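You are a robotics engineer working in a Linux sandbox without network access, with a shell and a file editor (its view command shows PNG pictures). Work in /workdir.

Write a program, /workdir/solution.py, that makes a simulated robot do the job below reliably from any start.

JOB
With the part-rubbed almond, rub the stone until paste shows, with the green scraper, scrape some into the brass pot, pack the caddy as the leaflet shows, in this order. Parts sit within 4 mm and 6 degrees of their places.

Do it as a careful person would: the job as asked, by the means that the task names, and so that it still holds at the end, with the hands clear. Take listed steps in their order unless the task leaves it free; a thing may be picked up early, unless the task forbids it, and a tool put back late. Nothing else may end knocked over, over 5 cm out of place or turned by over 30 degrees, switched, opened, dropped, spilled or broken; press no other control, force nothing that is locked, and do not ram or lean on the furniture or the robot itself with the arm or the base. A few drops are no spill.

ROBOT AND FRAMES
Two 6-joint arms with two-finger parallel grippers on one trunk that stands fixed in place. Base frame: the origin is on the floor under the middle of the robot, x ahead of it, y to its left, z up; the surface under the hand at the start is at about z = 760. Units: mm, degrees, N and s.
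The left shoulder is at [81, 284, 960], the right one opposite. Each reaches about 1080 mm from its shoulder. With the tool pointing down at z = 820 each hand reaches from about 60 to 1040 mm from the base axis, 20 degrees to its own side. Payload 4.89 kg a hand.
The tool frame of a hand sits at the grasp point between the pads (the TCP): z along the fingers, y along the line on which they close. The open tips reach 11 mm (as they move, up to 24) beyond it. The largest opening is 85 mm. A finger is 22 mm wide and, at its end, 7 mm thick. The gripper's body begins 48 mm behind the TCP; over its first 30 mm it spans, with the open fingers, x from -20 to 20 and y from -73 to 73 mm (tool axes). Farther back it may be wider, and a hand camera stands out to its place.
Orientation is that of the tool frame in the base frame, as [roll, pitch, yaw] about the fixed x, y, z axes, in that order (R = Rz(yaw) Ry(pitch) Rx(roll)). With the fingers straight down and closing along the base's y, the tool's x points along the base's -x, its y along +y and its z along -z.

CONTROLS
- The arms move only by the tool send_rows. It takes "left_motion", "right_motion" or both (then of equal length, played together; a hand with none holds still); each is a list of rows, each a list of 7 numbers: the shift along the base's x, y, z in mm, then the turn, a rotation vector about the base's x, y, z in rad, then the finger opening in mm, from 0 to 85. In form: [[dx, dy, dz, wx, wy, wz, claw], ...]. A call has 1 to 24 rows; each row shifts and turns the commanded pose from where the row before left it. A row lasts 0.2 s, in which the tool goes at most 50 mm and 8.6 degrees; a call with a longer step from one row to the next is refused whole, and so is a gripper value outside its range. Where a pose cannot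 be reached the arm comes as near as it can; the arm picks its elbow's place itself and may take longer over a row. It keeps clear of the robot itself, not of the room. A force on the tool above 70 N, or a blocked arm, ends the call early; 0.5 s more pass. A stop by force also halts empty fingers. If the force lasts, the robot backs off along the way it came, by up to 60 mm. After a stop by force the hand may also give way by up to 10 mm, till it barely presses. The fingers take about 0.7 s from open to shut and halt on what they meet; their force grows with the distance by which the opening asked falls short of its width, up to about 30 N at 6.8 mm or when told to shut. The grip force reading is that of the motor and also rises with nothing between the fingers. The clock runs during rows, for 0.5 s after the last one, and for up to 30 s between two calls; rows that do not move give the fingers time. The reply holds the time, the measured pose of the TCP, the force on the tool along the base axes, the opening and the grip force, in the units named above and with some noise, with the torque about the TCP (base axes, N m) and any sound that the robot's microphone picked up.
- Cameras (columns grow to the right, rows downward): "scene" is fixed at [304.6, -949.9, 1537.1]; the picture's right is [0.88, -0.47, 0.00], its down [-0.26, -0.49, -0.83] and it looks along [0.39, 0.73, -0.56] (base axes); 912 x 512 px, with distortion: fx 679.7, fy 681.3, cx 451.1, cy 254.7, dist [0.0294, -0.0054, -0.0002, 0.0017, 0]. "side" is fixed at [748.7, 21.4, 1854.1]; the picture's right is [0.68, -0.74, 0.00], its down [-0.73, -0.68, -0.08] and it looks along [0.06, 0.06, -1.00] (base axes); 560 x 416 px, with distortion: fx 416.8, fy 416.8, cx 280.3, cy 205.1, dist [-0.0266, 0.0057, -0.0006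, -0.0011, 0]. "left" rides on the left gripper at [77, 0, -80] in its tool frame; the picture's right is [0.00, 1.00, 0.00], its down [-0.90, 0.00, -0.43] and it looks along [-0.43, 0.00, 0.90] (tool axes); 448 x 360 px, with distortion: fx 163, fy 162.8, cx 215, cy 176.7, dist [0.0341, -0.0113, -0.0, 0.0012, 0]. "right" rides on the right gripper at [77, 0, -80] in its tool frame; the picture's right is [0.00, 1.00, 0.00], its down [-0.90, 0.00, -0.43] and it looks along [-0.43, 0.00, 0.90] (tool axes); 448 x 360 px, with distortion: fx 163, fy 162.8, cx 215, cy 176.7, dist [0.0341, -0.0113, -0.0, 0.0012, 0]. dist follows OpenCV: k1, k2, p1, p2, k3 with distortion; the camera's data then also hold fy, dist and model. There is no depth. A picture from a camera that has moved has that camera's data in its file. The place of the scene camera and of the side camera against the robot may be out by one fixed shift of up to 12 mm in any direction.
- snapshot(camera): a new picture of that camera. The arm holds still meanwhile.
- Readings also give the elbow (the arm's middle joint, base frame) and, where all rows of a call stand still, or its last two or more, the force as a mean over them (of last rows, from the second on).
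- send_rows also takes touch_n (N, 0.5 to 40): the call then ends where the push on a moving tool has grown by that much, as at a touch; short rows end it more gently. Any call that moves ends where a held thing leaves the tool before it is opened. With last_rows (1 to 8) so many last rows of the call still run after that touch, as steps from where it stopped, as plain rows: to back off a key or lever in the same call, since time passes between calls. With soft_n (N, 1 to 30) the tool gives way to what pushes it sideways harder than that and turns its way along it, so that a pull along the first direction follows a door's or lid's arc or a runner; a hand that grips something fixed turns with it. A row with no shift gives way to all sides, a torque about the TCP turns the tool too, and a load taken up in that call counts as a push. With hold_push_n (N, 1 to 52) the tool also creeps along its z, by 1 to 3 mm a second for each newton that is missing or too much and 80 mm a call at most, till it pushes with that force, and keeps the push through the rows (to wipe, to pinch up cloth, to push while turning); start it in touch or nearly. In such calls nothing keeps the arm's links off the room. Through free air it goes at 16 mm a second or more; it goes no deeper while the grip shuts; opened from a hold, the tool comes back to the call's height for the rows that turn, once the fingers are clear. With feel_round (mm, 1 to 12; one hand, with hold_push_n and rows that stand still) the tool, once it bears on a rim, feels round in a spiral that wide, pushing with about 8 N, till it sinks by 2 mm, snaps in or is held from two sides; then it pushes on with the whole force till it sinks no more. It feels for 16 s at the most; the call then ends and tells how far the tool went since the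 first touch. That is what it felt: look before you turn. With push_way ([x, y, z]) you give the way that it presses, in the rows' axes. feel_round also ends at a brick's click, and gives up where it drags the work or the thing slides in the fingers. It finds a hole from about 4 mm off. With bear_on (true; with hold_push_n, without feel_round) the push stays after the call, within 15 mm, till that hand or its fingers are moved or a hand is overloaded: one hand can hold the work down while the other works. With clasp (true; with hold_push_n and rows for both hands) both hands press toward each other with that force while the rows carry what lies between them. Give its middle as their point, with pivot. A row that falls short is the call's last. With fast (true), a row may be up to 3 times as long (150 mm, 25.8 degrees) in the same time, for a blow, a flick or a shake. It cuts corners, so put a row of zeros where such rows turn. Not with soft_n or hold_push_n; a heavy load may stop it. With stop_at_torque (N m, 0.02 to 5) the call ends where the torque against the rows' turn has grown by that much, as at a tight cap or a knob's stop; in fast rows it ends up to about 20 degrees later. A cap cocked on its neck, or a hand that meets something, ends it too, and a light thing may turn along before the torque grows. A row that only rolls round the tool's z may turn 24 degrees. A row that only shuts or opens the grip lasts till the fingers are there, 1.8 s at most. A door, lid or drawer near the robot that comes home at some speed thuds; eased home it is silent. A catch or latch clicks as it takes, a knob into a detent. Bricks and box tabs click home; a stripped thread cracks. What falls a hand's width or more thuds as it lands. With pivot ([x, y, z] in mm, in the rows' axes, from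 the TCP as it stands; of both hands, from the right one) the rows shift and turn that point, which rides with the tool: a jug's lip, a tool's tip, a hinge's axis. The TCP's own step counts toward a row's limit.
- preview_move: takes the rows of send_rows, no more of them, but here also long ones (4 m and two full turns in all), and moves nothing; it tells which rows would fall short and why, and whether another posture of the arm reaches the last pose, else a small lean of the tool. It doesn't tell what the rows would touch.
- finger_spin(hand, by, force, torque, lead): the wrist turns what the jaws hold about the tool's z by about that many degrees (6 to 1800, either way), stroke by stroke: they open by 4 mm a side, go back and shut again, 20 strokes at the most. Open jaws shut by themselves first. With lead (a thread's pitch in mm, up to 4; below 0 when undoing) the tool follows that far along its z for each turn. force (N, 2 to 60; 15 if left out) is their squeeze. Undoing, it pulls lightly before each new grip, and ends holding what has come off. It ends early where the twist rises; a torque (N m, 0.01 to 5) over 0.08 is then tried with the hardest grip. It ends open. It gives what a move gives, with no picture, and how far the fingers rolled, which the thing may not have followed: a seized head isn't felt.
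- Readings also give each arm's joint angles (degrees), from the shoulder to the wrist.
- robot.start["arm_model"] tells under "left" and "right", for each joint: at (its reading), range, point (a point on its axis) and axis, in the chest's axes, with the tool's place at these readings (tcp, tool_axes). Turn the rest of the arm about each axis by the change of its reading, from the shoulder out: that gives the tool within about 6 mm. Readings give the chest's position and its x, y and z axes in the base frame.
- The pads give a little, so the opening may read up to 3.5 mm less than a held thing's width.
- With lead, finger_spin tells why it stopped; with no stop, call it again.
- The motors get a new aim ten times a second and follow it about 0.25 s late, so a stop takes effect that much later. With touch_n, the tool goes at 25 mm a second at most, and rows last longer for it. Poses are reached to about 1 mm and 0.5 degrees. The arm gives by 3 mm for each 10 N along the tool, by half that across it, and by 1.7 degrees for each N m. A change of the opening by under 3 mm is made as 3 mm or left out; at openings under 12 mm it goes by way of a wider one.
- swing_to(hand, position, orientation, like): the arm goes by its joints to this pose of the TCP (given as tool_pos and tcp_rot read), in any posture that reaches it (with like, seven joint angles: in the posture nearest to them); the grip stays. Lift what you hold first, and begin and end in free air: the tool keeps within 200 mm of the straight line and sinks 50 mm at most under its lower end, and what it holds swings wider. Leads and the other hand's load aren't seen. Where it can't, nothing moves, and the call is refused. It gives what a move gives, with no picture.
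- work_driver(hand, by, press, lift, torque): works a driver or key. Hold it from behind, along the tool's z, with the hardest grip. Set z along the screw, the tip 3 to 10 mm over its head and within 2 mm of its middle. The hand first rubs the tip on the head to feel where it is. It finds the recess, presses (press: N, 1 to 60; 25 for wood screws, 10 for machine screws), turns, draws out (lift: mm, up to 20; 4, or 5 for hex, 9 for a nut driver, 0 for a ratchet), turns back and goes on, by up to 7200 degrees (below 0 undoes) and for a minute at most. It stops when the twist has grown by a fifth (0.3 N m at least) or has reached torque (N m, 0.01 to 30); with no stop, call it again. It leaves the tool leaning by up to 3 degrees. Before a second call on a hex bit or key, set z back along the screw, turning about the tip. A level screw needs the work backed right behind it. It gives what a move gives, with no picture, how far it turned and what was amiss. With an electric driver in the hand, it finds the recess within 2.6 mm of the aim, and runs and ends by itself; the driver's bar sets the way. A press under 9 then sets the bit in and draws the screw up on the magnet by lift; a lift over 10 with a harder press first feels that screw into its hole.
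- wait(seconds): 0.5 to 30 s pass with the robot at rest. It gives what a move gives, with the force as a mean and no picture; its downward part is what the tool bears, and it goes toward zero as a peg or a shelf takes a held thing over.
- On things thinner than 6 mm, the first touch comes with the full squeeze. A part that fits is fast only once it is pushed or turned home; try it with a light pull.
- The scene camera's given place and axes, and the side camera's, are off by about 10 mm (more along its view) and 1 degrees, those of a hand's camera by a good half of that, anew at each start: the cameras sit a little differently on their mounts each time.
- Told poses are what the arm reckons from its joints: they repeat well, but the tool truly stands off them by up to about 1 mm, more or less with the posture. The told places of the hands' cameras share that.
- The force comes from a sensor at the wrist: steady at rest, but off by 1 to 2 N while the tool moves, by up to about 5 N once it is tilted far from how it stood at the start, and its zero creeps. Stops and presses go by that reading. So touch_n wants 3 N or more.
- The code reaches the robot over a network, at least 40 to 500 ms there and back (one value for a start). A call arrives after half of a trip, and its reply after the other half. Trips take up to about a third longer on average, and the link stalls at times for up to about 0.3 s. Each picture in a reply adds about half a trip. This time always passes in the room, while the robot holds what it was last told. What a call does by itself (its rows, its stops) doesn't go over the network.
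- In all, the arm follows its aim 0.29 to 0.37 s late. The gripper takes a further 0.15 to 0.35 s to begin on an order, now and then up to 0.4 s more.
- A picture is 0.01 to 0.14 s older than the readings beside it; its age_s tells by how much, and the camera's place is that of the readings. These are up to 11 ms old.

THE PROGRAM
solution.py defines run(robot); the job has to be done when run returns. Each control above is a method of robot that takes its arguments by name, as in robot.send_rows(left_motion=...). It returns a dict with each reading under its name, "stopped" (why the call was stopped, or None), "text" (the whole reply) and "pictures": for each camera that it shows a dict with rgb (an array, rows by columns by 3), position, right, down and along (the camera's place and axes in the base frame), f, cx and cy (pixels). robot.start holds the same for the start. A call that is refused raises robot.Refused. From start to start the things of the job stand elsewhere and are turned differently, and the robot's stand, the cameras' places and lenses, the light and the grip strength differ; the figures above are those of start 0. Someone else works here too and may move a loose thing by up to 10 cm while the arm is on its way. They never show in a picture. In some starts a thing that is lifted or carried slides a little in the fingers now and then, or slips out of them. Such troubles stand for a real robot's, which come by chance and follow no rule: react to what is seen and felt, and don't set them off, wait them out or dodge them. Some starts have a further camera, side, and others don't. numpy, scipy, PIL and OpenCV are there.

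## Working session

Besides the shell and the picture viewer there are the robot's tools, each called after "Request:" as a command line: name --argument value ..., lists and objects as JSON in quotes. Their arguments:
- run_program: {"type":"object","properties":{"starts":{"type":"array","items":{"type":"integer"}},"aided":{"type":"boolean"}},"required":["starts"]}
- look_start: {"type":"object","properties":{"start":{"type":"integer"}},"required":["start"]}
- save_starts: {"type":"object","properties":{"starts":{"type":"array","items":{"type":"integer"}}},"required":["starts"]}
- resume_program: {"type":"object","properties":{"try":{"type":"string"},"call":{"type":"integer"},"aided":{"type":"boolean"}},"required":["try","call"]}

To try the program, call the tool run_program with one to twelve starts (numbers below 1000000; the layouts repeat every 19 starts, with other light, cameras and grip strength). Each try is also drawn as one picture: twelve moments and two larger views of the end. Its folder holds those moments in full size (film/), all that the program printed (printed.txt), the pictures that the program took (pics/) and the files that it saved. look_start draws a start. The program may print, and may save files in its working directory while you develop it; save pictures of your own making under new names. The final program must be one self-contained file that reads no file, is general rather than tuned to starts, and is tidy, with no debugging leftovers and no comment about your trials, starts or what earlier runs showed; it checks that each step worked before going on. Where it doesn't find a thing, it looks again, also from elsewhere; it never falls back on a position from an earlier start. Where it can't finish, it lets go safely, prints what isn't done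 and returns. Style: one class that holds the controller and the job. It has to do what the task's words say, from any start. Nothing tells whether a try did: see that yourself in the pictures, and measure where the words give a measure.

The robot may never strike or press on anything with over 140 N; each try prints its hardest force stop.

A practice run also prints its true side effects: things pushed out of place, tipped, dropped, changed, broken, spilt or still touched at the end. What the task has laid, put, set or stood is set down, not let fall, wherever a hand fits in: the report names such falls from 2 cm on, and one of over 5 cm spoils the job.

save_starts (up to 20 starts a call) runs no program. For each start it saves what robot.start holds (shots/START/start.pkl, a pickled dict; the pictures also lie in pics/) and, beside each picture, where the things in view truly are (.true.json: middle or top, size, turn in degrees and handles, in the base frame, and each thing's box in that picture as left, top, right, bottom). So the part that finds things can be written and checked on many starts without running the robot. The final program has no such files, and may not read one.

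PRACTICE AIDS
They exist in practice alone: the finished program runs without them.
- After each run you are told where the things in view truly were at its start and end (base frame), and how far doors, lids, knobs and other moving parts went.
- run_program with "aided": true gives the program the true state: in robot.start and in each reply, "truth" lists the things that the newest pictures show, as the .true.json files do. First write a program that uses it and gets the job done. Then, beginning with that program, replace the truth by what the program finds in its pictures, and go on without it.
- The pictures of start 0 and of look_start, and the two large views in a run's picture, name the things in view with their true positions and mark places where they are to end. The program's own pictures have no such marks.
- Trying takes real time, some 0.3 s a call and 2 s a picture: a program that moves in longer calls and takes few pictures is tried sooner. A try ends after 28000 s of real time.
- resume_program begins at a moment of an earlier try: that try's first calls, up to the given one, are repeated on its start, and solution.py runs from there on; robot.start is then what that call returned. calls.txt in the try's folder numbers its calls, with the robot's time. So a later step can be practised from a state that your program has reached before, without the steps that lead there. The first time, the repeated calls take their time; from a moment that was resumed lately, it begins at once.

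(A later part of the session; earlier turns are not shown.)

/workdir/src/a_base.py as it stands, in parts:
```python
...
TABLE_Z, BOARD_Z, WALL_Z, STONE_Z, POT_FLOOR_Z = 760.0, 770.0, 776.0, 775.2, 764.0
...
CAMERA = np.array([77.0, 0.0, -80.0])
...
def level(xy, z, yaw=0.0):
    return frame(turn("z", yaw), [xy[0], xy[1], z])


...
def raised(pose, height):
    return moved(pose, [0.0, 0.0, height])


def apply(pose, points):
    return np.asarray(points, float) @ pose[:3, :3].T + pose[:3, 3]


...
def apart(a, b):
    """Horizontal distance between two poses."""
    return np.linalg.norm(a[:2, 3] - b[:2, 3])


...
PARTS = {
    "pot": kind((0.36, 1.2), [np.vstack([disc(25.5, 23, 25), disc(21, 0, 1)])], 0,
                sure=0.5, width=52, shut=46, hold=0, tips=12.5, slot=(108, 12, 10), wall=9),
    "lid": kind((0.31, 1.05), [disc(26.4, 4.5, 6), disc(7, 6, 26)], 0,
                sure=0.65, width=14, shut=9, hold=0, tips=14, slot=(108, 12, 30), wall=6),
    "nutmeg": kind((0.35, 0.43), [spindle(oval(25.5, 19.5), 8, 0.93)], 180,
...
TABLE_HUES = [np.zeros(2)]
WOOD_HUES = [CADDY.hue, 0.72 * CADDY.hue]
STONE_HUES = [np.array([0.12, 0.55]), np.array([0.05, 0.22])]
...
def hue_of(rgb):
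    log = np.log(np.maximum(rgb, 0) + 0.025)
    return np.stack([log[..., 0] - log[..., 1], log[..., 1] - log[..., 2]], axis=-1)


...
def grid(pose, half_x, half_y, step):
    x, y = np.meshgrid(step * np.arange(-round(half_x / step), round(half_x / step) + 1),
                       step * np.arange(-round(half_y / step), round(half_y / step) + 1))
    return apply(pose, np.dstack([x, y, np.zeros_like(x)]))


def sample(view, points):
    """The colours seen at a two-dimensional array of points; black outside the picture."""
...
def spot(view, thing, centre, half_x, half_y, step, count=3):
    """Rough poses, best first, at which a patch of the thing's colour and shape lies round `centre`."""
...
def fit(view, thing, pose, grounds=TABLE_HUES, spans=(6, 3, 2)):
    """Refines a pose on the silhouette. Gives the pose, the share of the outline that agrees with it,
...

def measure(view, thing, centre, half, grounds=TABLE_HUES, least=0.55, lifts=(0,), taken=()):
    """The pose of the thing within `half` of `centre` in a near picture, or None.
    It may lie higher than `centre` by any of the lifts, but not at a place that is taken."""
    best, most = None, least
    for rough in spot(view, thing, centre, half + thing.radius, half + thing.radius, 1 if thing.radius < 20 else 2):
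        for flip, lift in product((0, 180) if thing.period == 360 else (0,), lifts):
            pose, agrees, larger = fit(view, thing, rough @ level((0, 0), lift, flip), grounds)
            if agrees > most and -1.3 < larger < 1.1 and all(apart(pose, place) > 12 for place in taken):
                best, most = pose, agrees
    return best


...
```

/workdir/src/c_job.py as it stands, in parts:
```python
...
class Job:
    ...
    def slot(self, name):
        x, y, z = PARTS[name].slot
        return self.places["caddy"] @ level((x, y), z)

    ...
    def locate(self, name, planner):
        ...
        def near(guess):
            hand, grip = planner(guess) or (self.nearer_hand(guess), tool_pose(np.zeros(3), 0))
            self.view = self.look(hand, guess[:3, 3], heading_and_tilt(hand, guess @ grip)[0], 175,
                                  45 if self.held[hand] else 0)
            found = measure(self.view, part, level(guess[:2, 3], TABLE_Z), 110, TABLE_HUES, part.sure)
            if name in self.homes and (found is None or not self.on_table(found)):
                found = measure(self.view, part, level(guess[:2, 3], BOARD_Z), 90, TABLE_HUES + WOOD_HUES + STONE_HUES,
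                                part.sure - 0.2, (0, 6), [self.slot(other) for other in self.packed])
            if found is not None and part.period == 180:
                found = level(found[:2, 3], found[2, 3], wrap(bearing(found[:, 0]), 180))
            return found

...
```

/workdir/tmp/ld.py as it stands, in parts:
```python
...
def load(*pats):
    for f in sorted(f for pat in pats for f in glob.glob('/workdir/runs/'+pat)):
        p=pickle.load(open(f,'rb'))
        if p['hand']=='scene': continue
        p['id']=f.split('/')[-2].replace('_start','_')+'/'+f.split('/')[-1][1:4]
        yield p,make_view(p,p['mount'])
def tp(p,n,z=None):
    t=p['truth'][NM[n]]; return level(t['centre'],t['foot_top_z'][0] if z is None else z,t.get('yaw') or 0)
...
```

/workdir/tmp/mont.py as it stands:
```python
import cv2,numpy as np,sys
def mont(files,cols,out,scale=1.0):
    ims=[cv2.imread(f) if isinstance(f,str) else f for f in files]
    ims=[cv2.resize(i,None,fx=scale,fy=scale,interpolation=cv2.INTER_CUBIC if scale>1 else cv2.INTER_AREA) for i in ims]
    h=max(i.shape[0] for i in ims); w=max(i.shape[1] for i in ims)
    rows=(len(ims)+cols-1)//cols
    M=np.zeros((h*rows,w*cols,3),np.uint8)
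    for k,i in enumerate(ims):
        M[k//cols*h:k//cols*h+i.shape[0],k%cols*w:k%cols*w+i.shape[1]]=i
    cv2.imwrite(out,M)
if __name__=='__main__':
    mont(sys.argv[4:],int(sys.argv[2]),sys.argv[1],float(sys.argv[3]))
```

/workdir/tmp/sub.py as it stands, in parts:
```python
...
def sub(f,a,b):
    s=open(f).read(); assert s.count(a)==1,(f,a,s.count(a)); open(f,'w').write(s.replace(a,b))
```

```bash
cd /workdir && sed -n 341,670p src/c_job.py; cat src/z_dbg.py src/z_plan.py; cat mk.sh; cat tmp/sub.py tmp/ld.py
```

```text
                if self.take(hand, name, pose, change @ grip, part.height - part.tips + 2):
                    if not part.period:
                        self.homes[name] = frame(pose[:3, :3], self.homes[name][:3, 3])
                    return self.set_down(hand)
        raise RuntimeError(f"the fingers cannot get at the {name}")

    def hover(self, hand, name, pose):
        part = PARTS[name]
        over = raised(pose, part.height - part.tips + 8)
        self.travel(hand, over, part.width + 14)
        self.settle(hand, over)

    def take(self, hand, name, pose, grip, slack):
        """Lowers the open fingers to within `slack` of the grip and shuts them; tells whether they have the part."""
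        part = PARTS[name]
        if self.feel(hand, pose @ grip, 4):
            if self.pose(hand)[2, 3] > (pose @ grip)[2, 3] + slack:
                return False
            self.move(hand, raised(self.pose(hand), 1))
        for opening in (part.shut, max(part.shut - 1.5, 0)):
            self.grip(hand, opening)
            if self.grips(hand, part.width):
                inside = np.linalg.inv(grip)
                inside[[0, 2], 3] = (np.linalg.inv(self.pose(hand)) @ pose)[[0, 2], 3]
                self.held[hand] = (name, np.linalg.inv(inside))
                return True
            self.grip(hand, part.width + 14)
        return False

    def lower(self, hand, goal, rise, beyond=6, force=3):
        """Lowers the held part from `rise` above the goal until it bears; tells how high above it that is."""
        pose = goal @ self.held[hand][1]
        self.settle(hand, raised(pose, rise))
        self.feel(hand, raised(self.pose(hand), -rise - beyond), force=force)
        return self.pose(hand)[2, 3] - pose[2, 3]

    def let_go(self, hand):
        self.grip(hand, PARTS[self.forget_load(hand)].width + 9)
        self.move(hand, raised(self.pose(hand), 30), pace=10)

    def set_down(self, hand):
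        """Lays the held part back on the table."""
        name, grip = self.held[hand]
        self.travel(hand, raised(self.homes[name] @ grip, 25))
        high = self.lower(hand, self.homes[name], 25, 14)
        if high > 6:    # it may hang askew in the fingers
            self.lower(hand, self.homes[name], high + 2, 0, 8)
        self.let_go(hand)

    # -------------------------------------------------------------- rubbing

    def rub(self):
        """Rubs the almond to and fro on the steadied stone and leaves it beside the rubbed patch."""
        plan = self.plan_rubbing()
        if plan is None:
            if RUBS - self.rubs_left < LEAST_RUBS:
                raise RuntimeError("the almond does not lie within reach on the stone")
            self.rubs_left = 0      # the scraper will show whether that was enough
            return
        hand = plan.hand
        self.steady(hand, nest_pose(plan.patch, plan.heading, plan.lean), plan.hold, NEST_GAP + 8)
        face = self.feel_stone(hand, nest_pose(self.see_almond(plan), plan.heading, plan.lean))
        self.patch = plan.patch - self.places["stone"][:3, 3]
        for _ in range(self.rubs_left + 2):
            rubs = min(self.rubs_left, max(5 - abs(plan.lean) // 3, 1))
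            rubbed = self.rub_bout(plan, face, rubs, plan.aside if rubs == self.rubs_left else plan.patch)
            left_at = self.places["almond"][:3, 3]
            if np.linalg.norm(self.see_almond(plan) - left_at) < 8:
                self.rubs_left -= rubbed
            if self.rubs_left == 0:
                return self.release_stone()
        raise RuntimeError("the almond does not stay between the fingertips")

    def plan_rubbing(self):
        """A plan, or None. Where the stone stands too far off for a good hold, it is first drawn a little nearer."""
        stone = self.locate_stone()
        for swing in (50, -50):
            if self.places["almond"] is None:
                hand = self.nearer_hand(stone)
                view = self.look(hand, stone[:3, 3], outward(hand, stone[:3, 3]) + swing, 150)
                self.places["almond"] = measure(view, ALMOND, stone, 50, STONE_HUES, 0.4)
        almond = self.places["almond"]
        if almond is None:
            return None
        plan = plan_rub(stone, self.edge, almond)
        if plan.worth < 8 and len(self.slides) < 2:
            view = self.look(self.nearer_hand(stone), stone[:3, 3] - [120, 0, 0], 0, 280)
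            options = [(plan.worth, plan.worth, None)]
            for shift in free_shifts(view, stone):
                worth = plan_rub(moved(stone, shift), self.edge, moved(almond, shift)).worth
                options.append((worth - 0.05 * np.linalg.norm(shift), worth, shift))
            worth, shift = best(options)
            if worth < 3 and not self.room_made:
                self.make_room()
                return self.plan_rubbing()
            if shift is not None:
                self.slide_stone(shift)
                return self.plan_rubbing()
        return plan if plan.hand else None

    def make_room(self):
        """Slides the caddy a little toward the robot, out of the stone's way."""
        caddy, self.room_made = self.locate_caddy(), True
        hand, spot = self.nearer_hand(caddy), apply(caddy, (4, -6, BOARD_Z - TABLE_Z))
        if room_for_caddy(self.look(hand, spot - [80, 0, 0], 0, 280), caddy, CADDY_SHIFT):
            self.press(hand, tool_pose(spot, 0, 30, FINGERTIP), [CADDY_SHIFT / 12] * 12)
            self.locate_caddy()

    def slide_stone(self, shift):
        """Slides the stone in its plate under the fingertips, which stay clear of the almond."""
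        stone, almond, hand = self.places["stone"], self.places["almond"], self.nearer_hand(self.places["stone"])
        near_side = 180 + wrap(bearing(shift), 180)
        spots = [stone[:3, 3] + radius * way(near_side) for radius in (38, 0, -20)]
        spot = max(spots, key=lambda spot: 0 if almond is None else min(np.linalg.norm(spot - almond[:3, 3]), 33))
        self.slides.append(stone)
        self.press(hand, tool_pose(spot, outward(hand, spot), 30, FINGERTIP), [shift / 18] * 18)
        self.places["stone"] = moved(stone, shift)

    def return_stone(self):
        for _ in range(3):
            if not self.slides or apart(self.locate_stone(), self.slides[0]) < 15:
                return
            self.slide_stone((self.slides[0] - self.places["stone"])[:3, 3])
        raise RuntimeError("the stone does not go along with the fingertips")

    def press(self, hand, pose, steps=()):
        """Presses the fingertips down at this pose and plays the steps; without steps the push stays."""
        self.travel(hand, raised(pose, 12), HOLD_GAP)
        zero = np.clip(self.force(hand)[2], -4, 4)
        if not self.feel(hand, raised(pose, -6), 3) or abs(self.pose(hand)[2, 3] - pose[2, 3]) > 4:
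            raise RuntimeError("the fingertips did not come down at the height they should")
        self.send(hand, [np.zeros(3)] * 6 + list(steps), hold_push_n=float(11 + zero), push_way=[0, 0, -1],
                  bear_on=not steps)

    def steady(self, hand, work, hold, opening=None):
        """The hand waits beside its work while the other one comes to hold the stone down."""
        self.waiting = moved(work, [-50, 80 * SIDE[hand], 35])
        self.travel(hand, self.waiting, opening)
        self.steadying = OTHER[hand]
        self.press(self.steadying, hold)

    def release_stone(self):
        holder, self.steadying = self.steadying, None
        if holder:
            self.cross(OTHER[holder], self.waiting, None, STONE_Z + 22)
            self.park(holder)

    def see_almond(self, plan):
        """Where the almond is, seen from just above it."""
        hand, last = plan.hand, self.places["almond"][:3, 3]
        self.cross(hand, raised(nest_pose(last, plan.heading, plan.lean), 35), NEST_GAP + 8, STONE_Z + 10)
        almond = measure(self.snap(hand), ALMOND, level(last, STONE_Z), 40, STONE_HUES)
        if almond is None or np.linalg.norm(almond[:3, 3] - last) > 16 or abs(wrap(bearing(almond[:, 0]) - plan.heading, 180)) > 15:
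            raise RuntimeError("the almond does not lie as it was left")
        self.places["almond"] = almond
        return almond[:3, 3]

    def feel_stone(self, hand, nest):
        """The height at which the fingertips touch the stone beside the almond."""
        middle = self.places["stone"]
        beside = min((moved(nest, side * 23 * nest[:3, 1]) for side in (-1, 1)), key=lambda pose: apart(pose, middle))
        self.claw[hand] = NEST_GAP + 4
        self.move(hand, raised(beside, 20), raised(beside, 6), pace=15)
        if not self.feel(hand, raised(beside, -8), 1.5) or abs(self.pose(hand)[2, 3] - nest[2, 3] + 2.5) > 2.5:
            raise RuntimeError("the stone's face is not where it should be")
        face = self.lowest(hand, self.pose(hand))
        self.move(hand, raised(beside, 15))
        return face

    def rub_bout(self, plan, face, rubs, end):
        """Presses the almond on the stone, rubs it on the patch and slides it to the end point.
        Tells in how many of the rubs it was felt to bear the push."""
        hand, start = plan.hand, self.places["almond"][:3, 3]
        nest, ahead, across = nest_pose(start, plan.heading, plan.lean), way(plan.heading), way(plan.heading + 90)
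        self.claw[hand] = NEST_GAP + 8
        self.move(hand, raised(nest, 12), pace=12)
        self.settle(hand, raised(nest, 12))
        free = self.force(hand)
        self.feel(hand, self.at_height(hand, self.pose(hand), face + 4.8), 3)
        self.grip(hand, NEST_GAP)
        self.feel(hand, self.at_height(hand, self.pose(hand), face + 1.2), 1)
        if self.lowest(hand, self.pose(hand)) > face + 5.5:
            raise RuntimeError("the fingertips stand on top of the almond")

        def pressed(point, gain):
            """The pose abreast of a point at the height that gives the rubbing force; the fingertips stay off the stone."""
            deeper = gain * np.clip(RUB_FORCE - (self.force(hand) - free)[2], -3, 4)
            return self.at_height(hand, moved(nest, across * ((point - start) @ across)),
                                  max(self.lowest(hand, self.pose(hand)) - deeper, face + 1.2))

        self.move(hand, pressed(start, 0.3), pressed(plan.patch, 0.3), pace=5)
        rubbed, creep = 0, 0.25 * plan.lean * ahead     # under leaning fingers the almond creeps on in each rub
        for count in range(rubs):
            along = np.clip((plan.patch - start) @ ahead, -2, 2) * ahead
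            steps = np.outer(np.diff(RUB_SWING * np.sin(np.linspace(0, 8 * np.pi, 25))), across) + (along - creep) / 24
            steps[0] += (pressed(plan.patch, 0.2) - self.pose(hand))[:3, 3]
            nest, start = moved(nest, along - creep), start + along
            if not self.send(hand, steps) and np.linalg.norm(self.force(hand) - free) > 1.5:
                rubbed += 1
            if rubbed < count:
                break
        left_at = start + across * (((end if rubbed == rubs else plan.patch) - start) @ across)
        self.move(hand, pressed(left_at, 0.2), pace=5)
        self.places["almond"] = level(left_at, STONE_Z, plan.heading)
        self.grip(hand, NEST_GAP + 8)
        self.move(hand, raised(self.pose(hand), 12))
        return rubbed

    # -------------------------------------------------------------- scraping

    def fill_pot(self):
        """Scrapes and wipes until a good dab lies in the pot; rubs more where the stone yields too little."""
        if self.rubs_left:
            self.rub()
        self.locate_stone()
        self.locate("pot", lambda pose: plan_grip("pot", pose))
        hand = self.pick("scraper", plan_scraper_grip)
        for _ in range(2):
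            self.scrape(hand)
            for wipes_left in (3, 2, 1, 0):
                pot = self.locate("pot", lambda pose: (hand, tool_pose(np.zeros(3), 0)))
                if not wipes_left or not paste_on_blade(self.view, self.held_scraper(hand)):
                    break
                self.wipe_into_pot(hand, pot)
            dab = paste_in_pot(self.view, pot)
            if dab > GOOD_DAB:
                break
        self.set_down(hand)
        if dab < LEAST_DAB:
            self.rubs_left = RUBS
            raise RuntimeError("too little paste has come into the pot")

    def held_scraper(self, hand):
        """The scraper's pose, checked in the hand's last picture."""
        scraper = self.pose(hand) @ np.linalg.inv(self.held[hand][1])
        if not lies_in_hand(self.view, scraper):
            raise RuntimeError("the scraper has tipped in the fingers")
        return scraper

    def scrape(self, hand):
        """Pushes the blade's edge over the rubbed patch, lane by lane."""
        stone = self.locate_stone()
        self.held_scraper(hand)
        plan = plan_scrape(hand, self.held[hand][1], stone, self.edge, stone[:3, 3] + self.patch, self.places["almond"])
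        if plan is None:
            raise RuntimeError("the blade cannot get at the rubbed patch")
        strokes, hold = plan
        self.steady(hand, strokes[0][0], hold)
        lifted = []
        for first, last in strokes:
            self.move(hand, *lifted, raised(first, 20), raised(first, 12), pace=25)
            if not self.feel(hand, raised(first, -12)):
                raise RuntimeError("the blade did not meet the stone")
            self.send(hand, [[0, 0, -0.6]] + [(last - first)[:3, 3] / 10] * 10 + [np.zeros(3)])
            lifted = [raised(last, 20)]
        self.release_stone()

    def wipe_into_pot(self, hand, pot):
        """Draws the blade's edge backward over the pot's floor."""
        heading = outward(hand, pot[:3, 3]) + 15 * SIDE[hand]
        ahead = way(heading)
        start = blade_pose(self.held[hand][1], [*pot[:2, 3], POT_FLOOR_Z] - 12 * ahead, heading, 58)
        self.travel(hand, raised(start, 34))
        if not self.still_there(hand, PARTS["pot"], pot, 0.15):
            return
        if not self.feel(hand, raised(start, -10), 2.5) or abs(self.pose(hand)[2, 3] - start[2, 3]) > 9:
            raise RuntimeError("the blade did not meet the pot's floor")
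        up, still = np.array([0, 0, 2.5]), np.zeros(3)
        stroke = [still] + [2.4 * ahead] * 5 + [still, 2 * up, -12 * ahead, still, -up, -up]
        self.send(hand, [-0.3 * up] + (stroke * 6)[1:-2])
        self.move(hand, raised(start, 42), pace=15)

    # -------------------------------------------------------------- packing

    def pack(self, name):
        if "caddy" not in self.places:
            self.locate_caddy()
        if name not in self.places or apart(self.places[name], self.slot(name)) > 25 or not self.check(name):
            self.put_in(self.pick(name, lambda pose: plan_grip(name, pose, self.slot(name))), name)
            if not self.check(name):
                raise RuntimeError(f"the {name} does not sit in its place")
        self.packed.append(name)

    def put_in(self, hand, name):
        """Lowers the held part into its place, feeling round a little where it bears too high."""
        part, grip = PARTS[name], self.held[hand][1]

        def goal():
            return self.slot(name) if part.period else frame(self.homes[name][:3, :3], self.slot(name)[:3, 3])

        for _ in range(3):
            self.see_slot(hand, name, heading_and_tilt(hand, goal() @ grip)[0], 30 if part.radius > 30 else 0)
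            if not reaches(hand, goal() @ grip):
                raise RuntimeError("the caddy has gone out of this hand's reach")
            self.travel(hand, raised(goal() @ grip, part.wall + 12))
            if self.still_there(hand, CADDY, self.places["caddy"], 0.08):
                break
        high, place = self.lower(hand, goal(), part.wall + 12), goal()
        if high > 3:
            for shift in ((2, 0), (-2, 0), (0, 2), (0, -2)):
                self.move(hand, raised(self.pose(hand), 3))
                if self.lower(hand, goal() @ level(shift, 0), high + 3) < high - 2.5:
                    break
            else:
                self.move(hand, raised(self.pose(hand), 3))
                self.lower(hand, place, high + 3, 1, 7)
        self.let_go(hand)

    def check(self, name):
        """Whether the part sits in its place, as seen from above; in doubt, the caddy is looked for anew."""
        hand = min(SIDE, key=lambda hand: apart(self.pose(hand), self.slot(name)))
        heading = heading_and_tilt(hand, self.pose(hand))[0]
        if sits(self.look(hand, self.slot(name)[:3, 3], heading, 165), name, self.places["caddy"]):
            return True
        caddy = self.locate_caddy()
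        view = self.look(hand, self.slot(name)[:3, 3], wrap(bearing(caddy[:, 0]) + 90, 180))
        exact = refine_caddy(view, caddy, self.packed + [name])
        return sits(view, name, caddy if exact is None else exact)


def run(robot):
    Job(robot).run()


import pickle as _pk
NM={'pot':'brass pot','lid':'pot lid','nutmeg':'nutmeg','turmeric':'turmeric root','sandalwood':'sandalwood stick','scraper':'green scraper','spatula':'face-pack spatula','caddy':'teak caddy','stone':'rubbing stone','almond':'part-rubbed almond'}
np.set_printoptions(precision=1,suppress=True,linewidth=200)
_log=open('log.txt','w')
def LOG(*a): print(*a,file=_log,flush=True)
class Spy:
    def __init__(s,r):
        s.r=r; s.start=r.start; s.Refused=r.Refused; s.T={}; s.n=0; s.clock=0; s.note(r.start)
    def note(s,r):
        tr=r.get('truth'); s.clock=r.get('clock',s.clock)
        if tr:
            for t in (tr['things'] if isinstance(tr,dict) else tr): s.T[t['name']]=t
        return r
    def send_rows(s,**k):
        s.n+=1; r=s.note(s.r.send_rows(**k))
        odd=[x for x in r if 'reach' in x]
        if odd or (r['stopped'] and 'as much as' not in r['stopped']): LOG('  !!',s.n,odd,r['stopped'])
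        if getattr(s,'verbose',0):
            h='left' if 'left_motion' in k else 'right'; LOG('    ',s.n,r[h+'_tool_pos'],r[h+'_wrist_force'],r[h+'_finger_gap'],r[h+'_gripper_force'],'touch' if r['stopped'] else '')
        return r
    def snapshot(s,camera):
        import sys
        s.n+=1; r=s.note(s.r.snapshot(camera=camera)); j=s.job
        names=[]; f=sys._getframe(2)
        while f: names.append(f.f_code.co_name); f=f.f_back
        tag=[n for n in names if n not in('look','near','search','w','<listcomp>','guesses','snap','_still')][0]
        p=dict(r['pictures'][camera]); p.update(truth=dict(s.T),mount=j.mount.get(camera),places=dict(j.places),held=j.held.get(camera),packed=list(j.packed),tool=j.pose(camera) if camera in SIDE else None,hand=camera)
        _pk.dump(p,open(f'v{s.n:03d}_{tag}.pkl','wb'))
        return r
def _wrap(name):
    f=getattr(Job,name)
    def w(s,*a,**k):
        R=s.robot; v=getattr(R,'verbose',0)
        if name in('rub','fill_pot','pack','scrape','wipe_into_pot','set_down','steady','pick','slide_stone','retrieve','make_room'): LOG(f'[{R.n} t{R.clock:.0f}]',name,[x for x in a if isinstance(x,(str,tuple))])
        if name in('rub','fill_pot','pack'): _pk.dump({x:y for x,y in s.__dict__.items() if x not in('robot','readings','wide_views','view')},open(f's{R.n:03d}.pkl','wb'))
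        if name in('rub_bout','scrape','wipe_into_pot','lower','slide_stone','take'): R.verbose=1
        def rel(n,P,t=None):
            t=R.T.get(NM[n]); 
            if t is None or P is None: return 'n/a'
            return f"{n} off {apply(np.linalg.inv(P),t['centre'])[:2]} yaw {wrap(t['yaw']-bearing(P[:,0])):.1f} foot {t['foot_top_z'][0]-P[2,3]:.1f} tilt {t['tilt']}"
        if name in('lower','scrape','wipe_into_pot'): n,g=s.held[a[0]]; LOG('  in hand',rel(n,s.pose(a[0])@np.linalg.inv(g)))
        try: r=f(s,*a,**k)
        except RuntimeError as e:
            if name in('rub','fill_pot','pack','survey'): LOG('  FAIL',R.n,e)
            raise
        finally: R.verbose=v
        if name=='search': LOG('  found',R.n,rel(a[0],r), rel('almond',s.places['almond']) if a[0]=='stone' else '')
        if name=='see_almond': LOG('  ',rel('almond',s.places['almond']),r[:2],'left',s.rubs_left)
        if name=='calibrate': LOG('  mount',a[0],s.mount[a[0]],rel('caddy',s.places['caddy']))
        if name=='see_slot': LOG('  ',R.n,rel('caddy',s.places['caddy']))
        if name=='plan_rubbing' and r: LOG('  plan',r.hand,r.lean,'%.0f %.0f'%(r.heading,r.worth),s.places['stone'][:2,3])
        if name in('check','take'): LOG('  ',name,r)
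        if name=='lower': LOG('  high %.1f'%r)
        if name=='pack' and 'teak caddy' in R.T:
            c=R.T['teak caddy']; x,y,z=PARTS[a[0]].slot; LOG('  PACKED',rel(a[0],level(c['centre'],760,c['yaw'])@level((x,y),z)))
        return r
    setattr(Job,name,w)
for _n in 'survey rub fill_pot pack scrape wipe_into_pot set_down steady pick search see_almond calibrate see_slot lower rub_bout slide_stone plan_rubbing take retrieve check make_room'.split(): _wrap(_n)
def _still(s,hand,thing,pose,least):
    seen,agrees,_=fit(s.snap(hand),thing,pose); ok=agrees>least and apart(seen,pose)<max(3.8,thing.radius/16)
    LOG('   still',ok,[n for n in PARTS if PARTS[n] is thing] or 'caddy',s.held[hand] and s.held[hand][0],'%.2f %.1f'%(agrees,apart(seen,pose))); return ok
Job.still_there=_still
def _wf(name):
    f=globals()[name]
    def w(*a): r=f(*a); LOG('  ',name,r); return r
    globals()[name]=w
for _n in('paste_in_pot','paste_on_blade','sits'): _wf(_n)
CADS={0: [707.0, 11.0], 1: [758.0, -52.0], 2: [608.0, -102.0], 3: [659.0, -120.0], 4: [613.0, -37.0], 5: [628.0, -182.0], 6: [604.0, -221.0], 7: [655.0, -200.0], 8: [676.0, -18.0], 9: [686.0, -113.0], 10: [616.0, -126.0], 11: [603.0, -62.0], 12: [561.0, -224.0], 13: [643.0, -166.0], 14: [675.0, -73.0], 15: [673.0, -91.0], 16: [709.0, -25.0], 17: [582.0, -246.0], 18: [720.0, -129.0]}
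def run(robot):
    spy=Spy(robot); spy.job=job=Job(spy)
    if 'teak caddy' not in spy.T: return job.run()
    lay=min(CADS,key=lambda i:np.linalg.norm(np.array(CADS[i])-spy.T['teak caddy']['centre'][:2])); mode=PLAN.get(lay,PLAN.get('*')); LOG('layout',lay,mode)
    global RUBS,LEAST_DAB,GOOD_DAB,LEAST_RUBS
    if mode=='all': return job.run()
    if callable(mode): job.survey(); return mode(job,spy)
    if mode!='pack': RUBS=job.rubs_left=abs(mode); LEAST_DAB,GOOD_DAB,LEAST_RUBS=4,6,2
    if mode!='pack' and mode<0: return job.run()
    steps=[job.survey]
    if mode=='pack': steps+=[lambda n=n:job.pack(n) for n in PARTS]
    else: job.rubs_left=mode; steps+=[job.rub,job.fill_pot,job.return_stone]
    fails=0
    for st in steps:
        for _ in range(2):
            if spy.clock>LIMIT: break
            try: st(); break
            except (RuntimeError,robot.Refused) as e:
                print('trouble',spy.n,e); job.clear_hands()
    job.clear_hands()
def drops(job,spy):
    import sys
    rng=np.random.default_rng(int(job.mount['left'][0]*1000)%9973); done=set(); mv=Job.move
    def move(s,hand,*goals,pace=45):
        h=s.held[hand]
        if h and h[0] not in done and apart(s.pose(hand),goals[-1])>60:
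            done.add(h[0]); st=path_steps(hand,[s.pose(hand),*goals],pace)
            s.send(hand,st[:int(len(st)*rng.uniform(0.35,0.95))]); s.grip(hand,PARTS[h[0]].width+8)
        return mv(s,hand,*goals,pace=pace)
    Job.move=move
    for n in PARTS:
        for k in range(3):
            try: job.pack(n); break
            except (RuntimeError,spy.Refused) as e:
                t=spy.T[NM[n]]
                if k: print(n,spy.n,e,t['centre'],t['tilt'])
                job.clear_hands()
        else: job.packed.append(n)
    job.clear_hands()
PLAN={'*':drops,1:12}; LIMIT=900
cd /workdir; cat src/a_base.py src/b_plan.py src/c_job.py "$@" > solution.py; python3 -m py_compile solution.py
A,B,C,D=['/workdir/src/'+x for x in('a_base.py','b_plan.py','c_job.py','z_dbg.py')]
def sub(f,a,b):
    s=open(f).read(); assert s.count(a)==1,(f,a,s.count(a)); open(f,'w').write(s.replace(a,b))
import sys,pickle,glob; sys.path.insert(0,'/workdir'); sys.path.insert(0,'/workdir/tmp')
from solution import *
from mont import mont
def load(*pats):
    for f in sorted(f for pat in pats for f in glob.glob('/workdir/runs/'+pat)):
        p=pickle.load(open(f,'rb'))
        if p['hand']=='scene': continue
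        p['id']=f.split('/')[-2].replace('_start','_')+'/'+f.split('/')[-1][1:4]
        yield p,make_view(p,p['mount'])
def tp(p,n,z=None):
    t=p['truth'][NM[n]]; return level(t['centre'],t['foot_top_z'][0] if z is None else z,t.get('yaw') or 0)
def rect(v,P,hx,hy,st): return np.clip(sample(v,grid(P,hx,hy,st))*[155,172,200],0,255).astype(np.uint8)[::-1,:,::-1].copy()
```

```bash
cd /workdir && ls runs | tail -30; ls runs/047_start43 | head -80; cat runs/047_start43/printed.txt | head -30; head -60 runs/047_start43/log.txt
```

```text
043_start16
043_start2
043_start9
044_start20
044_start22
044_start25
044_start27
044_start35
044_start37
045_start12
045_start17
045_start25
045_start37
046_start38
046_start39
046_start40
046_start42
046_start43
046_start45
046_start47
046_start48
046_start49
046_start50
047_start39
047_start43
047_start51
047_start52
047_start53
047_start55
047_start58
calls.txt
film
film.png
log.txt
pics
printed.txt
s023.pkl
s037.pkl
s048.pkl
s086.pkl
s096.pkl
s108.pkl
s118.pkl
s132.pkl
s196.pkl
s249.pkl
s261.pkl
s280.pkl
s291.pkl
s343.pkl
s408.pkl
s420.pkl
s460.pkl
s472.pkl
solution.py
v003_locate_caddy.pkl
v005_locate_caddy.pkl
v008_calibrate.pkl
v010_calibrate.pkl
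v012_calibrate.pkl
v014_calibrate.pkl
v017_calibrate.pkl
v019_calibrate.pkl
v021_calibrate.pkl
v023_calibrate.pkl
v025_locate.pkl
v027_locate.pkl
v029_locate.pkl
v031_pick.pkl
v039_locate.pkl
v043_pick.pkl
v050_locate.pkl
v052_locate.pkl
v054_locate.pkl
v056_locate.pkl
v058_locate.pkl
v060_locate.pkl
v062_overviews.pkl
v065_overviews.pkl
v068_overviews.pkl
v071_overviews.pkl
v074_overviews.pkl
v077_overviews.pkl
v080_overviews.pkl
v082_overviews.pkl
v084_locate.pkl
v085_overviews.pkl
v088_locate.pkl
v091_pick.pkl
v098_locate.pkl
v102_pick.pkl
v110_locate.pkl
v120_locate.pkl
v122_locate.pkl
v126_pick.pkl
v134_locate.pkl
v137_locate.pkl
v139_locate.pkl
v142_locate.pkl
v144_locate.pkl
v146_locate.pkl
v149_locate.pkl
v151_locate.pkl
v153_locate.pkl
v155_locate.pkl
v158_locate.pkl
v160_locate.pkl
v162_locate.pkl
v164_overviews.pkl
v167_overviews.pkl
pot 47 the pot slipped out of the fingers [679.0, -112.0, 782.0] 24
pot 85 the pot is not to be seen [679.0, -112.0, 782.0] 24
lid 107 the lid slipped out of the fingers [657.0, -162.0, 788.0] 12
lid 117 the lid slipped out of the fingers [675.0, -306.0, 789.0] 0
nutmeg 195 the nutmeg is not to be seen [483.0, -58.0, 8.0] 156
nutmeg 248 the nutmeg is not to be seen [483.0, -58.0, 8.0] 156
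sandalwood 341 the fingers cannot get at the sandalwood [727.0, -113.0, 769.0] 100
sandalwood 407 the sandalwood does not sit in its place [691.0, -261.0, 786.0] 99
layout 5 <function drops at 0x7f94158698a0>
  found 5 caddy off [-0.6 -0.3] yaw -0.0 foot 0.0 tilt 0 
  mount left [-0.6 -3.   7.3 -0.1  0.6 -0.2] caddy off [-1.  -0.2] yaw -0.5 foot 0.0 tilt 0
  mount right [-1.7 -2.1  4.  -0.2  0.5 -0.3] caddy off [-0.7  0. ] yaw -0.6 foot 0.0 tilt 0
[23 t44] pack ['pot']
[23 t44] pick ['pot']
  found 29 pot off [-0.3  1.5] yaw -68.0 foot 0.0 tilt 0 
   still True ['pot'] None 0.75 0.6
     32 [804.1, -362.7, 793.0] [0.5, -0.3, -0.1] 65.9 0.0 
     33 [804.1, -362.8, 793.0] [0.5, -0.2, -0.2] 51.8 17.8 
   take True
  FAIL 36 the pot slipped out of the fingers
[37 t65] pack ['pot']
[37 t65] pick ['pot']
  found 39 pot off [0.2 0.7] yaw -69.0 foot 0.0 tilt 0 
   still True ['pot'] None 0.74 0.5
     44 [734.1, -236.7, 792.3] [-0.2, -0.4, -0.3] 66.2 0.1 
     45 [734.1, -236.6, 792.4] [-0.6, -0.8, 0.0] 51.8 17.8 
   take True
  !! 47 [] stopped in row 6 (right hand): the held thing left the tool; the commanded pose is now the measured one
  FAIL 47 the pot slipped out of the fingers
[48 t84] pack ['pot']
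[48 t84] pick ['pot']
  FAIL 85 the pot is not to be seen
[86 t144] pack ['lid']
[86 t144] pick ['lid']
  found 88 lid off [0.  0.4] yaw -111.0 foot 0.0 tilt 0 
   still True ['lid'] None 0.87 0.8
     92 [688.2, -416.6, 797.6] [0.0, -0.3, -0.3] 28.1 0.1 
     93 [688.2, -416.6, 797.6] [0.0, -0.5, -0.4] 14.0 17.6 
   take True
  !! 94 [] stopped in row 3 (right hand): the held thing left the tool; the commanded pose is now the measured one
  FAIL 94 the lid slipped out of the fingers
[96 t158] pack ['lid']
[96 t158] pick ['lid']
  found 98 lid off [-0.   0.2] yaw -112.0 foot 0.0 tilt 0 
   still True ['lid'] None 0.88 1.1
     103 [687.9, -421.7, 798.1] [-0.1, -0.2, -0.3] 28.1 0.1 
     104 [688.1, -421.8, 798.1] [0.0, -0.4, -0.1] 14.0 17.8 
   take True
  FAIL 107 the lid slipped out of the fingers
[108 t179] pack ['lid']
[108 t179] pick ['lid']
  found 110 lid off [ 0.3 -1.3] yaw -119.0 foot -8.0 tilt 12 
[110 t182] retrieve ['lid']
     114 [656.7, -160.8, 814.8] [0.1, -0.2, -0.3] 28.1 0.0 
     115 [656.6, -160.7, 814.9] [0.1, 0.0, -0.1] 13.7 18.2 
   take True
[115 t190] set_down ['right']
  !! 117 [] stopped in row 8 (right hand): the held thing left the tool; the commanded pose is now the measured one
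  FAIL 117 the lid slipped out of the fingers
[118 t196] pack ['nutmeg']
[118 t196] pick ['nutmeg']
  found 122 nutmeg off [-0.1 -0.1] yaw -3.7 foot 0.0 tilt 0 
   still True ['nutmeg'] None 1.00 0.1
     127 [696.0, 188.1, 787.8] [-0.2, 0.7, -0.1] 33.5 0.0 
     128 [696.0, 188.1, 787.8] [-0.3, 0.5, 0.2] 19.4 5.5 
   take True
  FAIL 131 the nutmeg slipped out of the fingers
[132 t223] pack ['nutmeg']
```

```bash
cd /workdir/tmp && cat > t801.py <<'E'
from ld import *
for p,v in load('047_start43/v050*','047_start43/v052*'):
    g=p['places']['pot']; print(p['id'],g[:3,3],p['tool'][:3,3],p['truth']['brass pot']['centre'])
    part=PARTS['pot']
    f=measure(v,part,level(g[:2,3],TABLE_Z),110,TABLE_HUES,part.sure); print(None if f is None else f[:3,3])
    for half in (90,110,130):
        f=measure(v,part,level(g[:2,3],BOARD_Z),half,TABLE_HUES+WOOD_HUES+STONE_HUES,part.sure-.2,(0,6)); print(half,None if f is None else f[:3,3])
    for r in spot(v,part,level(g[:2,3],BOARD_Z),116,116,2):
        for lift in (0,6): 
            q,a,l=fit(v,part,r@level((0,0),lift),TABLE_HUES+WOOD_HUES+STONE_HUES); print('  ',r[:3,3],q[:3,3],a,l)
E
python3 t801.py
```

```text
047_43/050 [646.1 -80.8 760. ] [705.9 -81.4 855. ] [679.0, -112.0, 782.0]
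None
90 [ 675.6 -112.   770. ]
110 [ 675.6 -112.   770. ]
130 [ 675.6 -112.   770. ]
   [ 684.1 -112.8  770. ] [ 675.6 -112.   770. ] 0.6140350877192983 -0.2385391097101264
   [ 684.1 -112.8  770. ] [ 673.5 -110.8  776. ] 0.6578947368421053 -1.549466035437366
047_43/052 [646.1 -80.8 760. ] [ 734.6 -111.1  854.6] [679.0, -112.0, 782.0]
None
90 None
110 None
130 None
   [ 682.1 -112.8  770. ] [ 678.2 -112.   770. ] 0.5752212389380531 -1.6313387041098568
   [ 682.1 -112.8  770. ] [ 676.4 -112.5  776. ] 0.7280701754385965 -1.983817936479982
```

```bash
cd /workdir/tmp && cat > e801.py <<'E'
from sub import *
sub(A,'sure=0.65, width=14, shut=9, hold=0, tips=14','sure=0.65, width=14, shut=0, hold=0, tips=14')
sub(A,'''def measure(view, thing, centre, half, grounds=TABLE_HUES, least=0.55, lifts=(0,), taken=()):
    """The pose of the thing within `half` of `centre` in a near picture, or None.
    It may lie higher than `centre` by any of the lifts, but not at a place that is taken."""
    best, most = None, least
    for rough in spot(view, thing, centre, half + thing.radius, half + thing.radius, 1 if thing.radius < 20 else 2):
        for flip, lift in product((0, 180) if thing.period == 360 else (0,), lifts):
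            pose, agrees, larger = fit(view, thing, rough @ level((0, 0), lift, flip), grounds)
            if agrees > most and -1.3 < larger < 1.1 and all(apart(pose, place) > 12 for place in taken):
                best, most = pose, agrees
    return best
''','''def fits(view, thing, centre, half, grounds, lifts=(0,)):
    """What `fit` gives for each patch within `half` of `centre`, best first."""
    patches = spot(view, thing, centre, half + thing.radius, half + thing.radius, 1 if thing.radius < 20 else 2)
    found = [fit(view, thing, rough @ level((0, 0), lift, flip), grounds)
             for rough, flip, lift in product(patches, (0, 180) if thing.period == 360 else (0,), lifts)]
    return sorted(found, key=lambda each: -each[1])


def measure(view, thing, centre, half, grounds=TABLE_HUES, least=0.55):
    """The pose of the thing within `half` of `centre` in a near picture, or None."""
    return next((pose for pose, agrees, larger in fits(view, thing, centre, half, grounds)
                 if agrees > least and -1.3 < larger < 1.1), None)


def measure_fallen(view, part, centre, taken):
    """The pose of a part that may lie or lean on something, but not at a place that is taken; or None."""
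    for pose, agrees, larger in fits(view, part, centre, 90, TABLE_HUES + WOOD_HUES + STONE_HUES, (0, 6)):
        hue = hue_of(sample(view, grid(raised(pose, part.height / 2), 5, 3, 1)).mean(axis=(0, 1)))
        if (agrees > part.sure - 0.2 and -1.3 - part.width / 50 < larger < 1.1
                and all(apart(pose, place) > 12 for place in taken) and (part.radius > 20 or hue[1] < 0.49)):
            return pose
    return None
''')
sub(C,'''                found = measure(self.view, part, level(guess[:2, 3], BOARD_Z), 90, TABLE_HUES + WOOD_HUES + STONE_HUES,
                                part.sure - 0.2, (0, 6), [self.slot(other) for other in self.packed])
''','''                found = measure_fallen(self.view, part, level(guess[:2, 3], BOARD_Z), map_slots)
'''.replace('map_slots','[self.slot(each) for each in self.packed]'))
E
python3 e801.py && cd .. && sh mk.sh src/z_dbg.py src/z_plan.py && cd tmp && cat > t802.py <<'E'
from ld import *
import re,collections
# all locate views in run 047 : which part was looked for?
for d in sorted(glob.glob('/workdir/runs/047_*')):
    log=open(d+'/log.txt').read(); ev=[(int(a),b) for a,b in re.findall(r"\[(\d+) t\d+\] pick \['(\w+)'\]",log)]
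    if not ev: continue
    for p,v in load(d.split('/')[-1]+'/v*_locate.pkl'):
        n=int(p['id'][-3:]); c=[b for a,b in ev if a<n]
        if not c: continue
        name=c[-1]
        if name!='nutmeg': continue
        g=apply(p['tool'],CAMERA); part=PARTS[name]; T=tp(p,name)
        f=measure(v,part,level(g,TABLE_Z),110,TABLE_HUES,part.sure)
        if f is not None: continue
        taken=[p['places']['caddy']@level(PARTS[o].slot,0) for o in p['packed']]
        for pose,ag,l in fits(v,part,level(g,BOARD_Z),90,TABLE_HUES+WOOD_HUES+STONE_HUES,(0,6))[:1]:
            if ag>0.5: print(p['id'],'%.2f %.1f'%(ag,l),'err %.0f'%apart(pose,T),np.round(hue_of(sample(v, grid(raised(pose, part.height / 2), 5, 3, 1)).mean(axis=(0, 1))),2).tolist())
E
python3 t802.py
```

```text
047_43/146 0.55 -1.0 err 89 [0.38999998569488525, 0.41999998688697815]
047_43/149 0.71 -2.2 err 383 [0.4300000071525574, 0.5]
047_43/160 0.51 -1.8 err 337 [0.38999998569488525, 0.44999998807907104]
047_43/178 0.51 2.5 err 66 [0.4000000059604645, 0.38999998569488525]
047_43/200 0.73 -1.9 err 389 [0.41999998688697815, 0.49000000953674316]
047_43/203 0.51 -0.9 err 302 [0.41999998688697815, 0.47999998927116394]
047_43/211 0.51 2.0 err 67 [0.4000000059604645, 0.38999998569488525]
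047_43/225 0.55 -1.0 err 91 [0.3799999952316284, 0.4099999964237213]
047_43/245 0.53 -2.1 err 386 [0.3199999928474426, 0.3499999940395355]
047_53/123 0.79 -2.0 err 162 [0.4099999964237213, 0.44999998807907104]
047_53/125 0.65 -2.2 err 201 [0.4000000059604645, 0.4300000071525574]
047_53/130 0.89 -0.9 err 1 [0.36000001430511475, 0.4300000071525574]
047_53/190 0.76 -0.4 err 2 [0.36000001430511475, 0.4399999976158142]
047_55/100 0.51 -1.4 err 894 [0.4300000071525574, 0.47999998927116394]
047_55/102 0.62 -2.1 err 698 [0.4000000059604645, 0.41999998688697815]
047_55/108 0.67 -0.2 err 751 [0.3100000023841858, 0.5600000023841858]
047_55/133 0.58 -0.5 err 699 [0.3100000023841858, 0.5600000023841858]
047_55/135 0.52 -2.3 err 686 [0.4300000071525574, 0.47999998927116394]
047_55/141 0.57 -2.2 err 1173 [0.38999998569488525, 0.41999998688697815]
047_55/157 0.56 -2.6 err 925 [0.4099999964237213, 0.4699999988079071]
047_55/159 0.58 -1.7 err 1118 [0.3499999940395355, 0.4699999988079071]
047_55/174 0.65 -1.5 err 461 [0.47999998927116394, 0.6899999976158142]
047_55/185 0.55 0.3 err 669 [0.30000001192092896, 0.5400000214576721]
047_55/191 0.52 -2.1 err 752 [0.38999998569488525, 0.41999998688697815]
047_55/194 0.68 -0.3 err 672 [0.3100000023841858, 0.5600000023841858]
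047_55/196 0.56 -0.0 err 671 [0.3100000023841858, 0.5600000023841858]
047_55/199 0.65 -2.3 err 1173 [0.38999998569488525, 0.41999998688697815]
047_55/201 0.71 -2.1 err 720 [0.4099999964237213, 0.46000000834465027]
047_55/205 0.51 -0.3 err 904 [0.41999998688697815, 0.4699999988079071]
047_55/207 0.57 -2.0 err 1122 [0.3499999940395355, 0.47999998927116394]
047_55/209 0.56 -2.5 err 1154 [0.3499999940395355, 0.5]
047_55/223 0.66 -1.8 err 739 [0.5, 0.6000000238418579]
047_55/225 0.75 -2.1 err 684 [0.4300000071525574, 0.5099999904632568]
047_55/227 0.60 -3.4 err 718 [0.5099999904632568, 0.5699999928474426]
047_55/261 0.65 -0.5 err 675 [0.3100000023841858, 0.5600000023841858]
047_55/263 0.63 -0.4 err 671 [0.3100000023841858, 0.5600000023841858]
047_55/287 0.59 -0.4 err 670 [0.3100000023841858, 0.5600000023841858]
047_55/289 0.63 -2.7 err 1171 [0.4000000059604645, 0.4300000071525574]
047_55/291 0.55 -2.4 err 685 [0.3700000047683716, 0.38999998569488525]
047_55/293 0.68 -2.3 err 693 [0.3700000047683716, 0.4099999964237213]
047_55/295 0.54 -2.4 err 925 [0.4099999964237213, 0.4699999988079071]
047_55/299 0.57 -2.4 err 1119 [0.3499999940395355, 0.44999998807907104]
047_55/309 0.66 -1.7 err 738 [0.5099999904632568, 0.6100000143051147]
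047_55/311 0.64 -2.3 err 716 [0.38999998569488525, 0.4000000059604645]
047_55/315 0.59 0.1 err 668 [0.30000001192092896, 0.5400000214576721]
047_55/321 0.54 1.3 err 1089 [0.41999998688697815, 0.46000000834465027]
```

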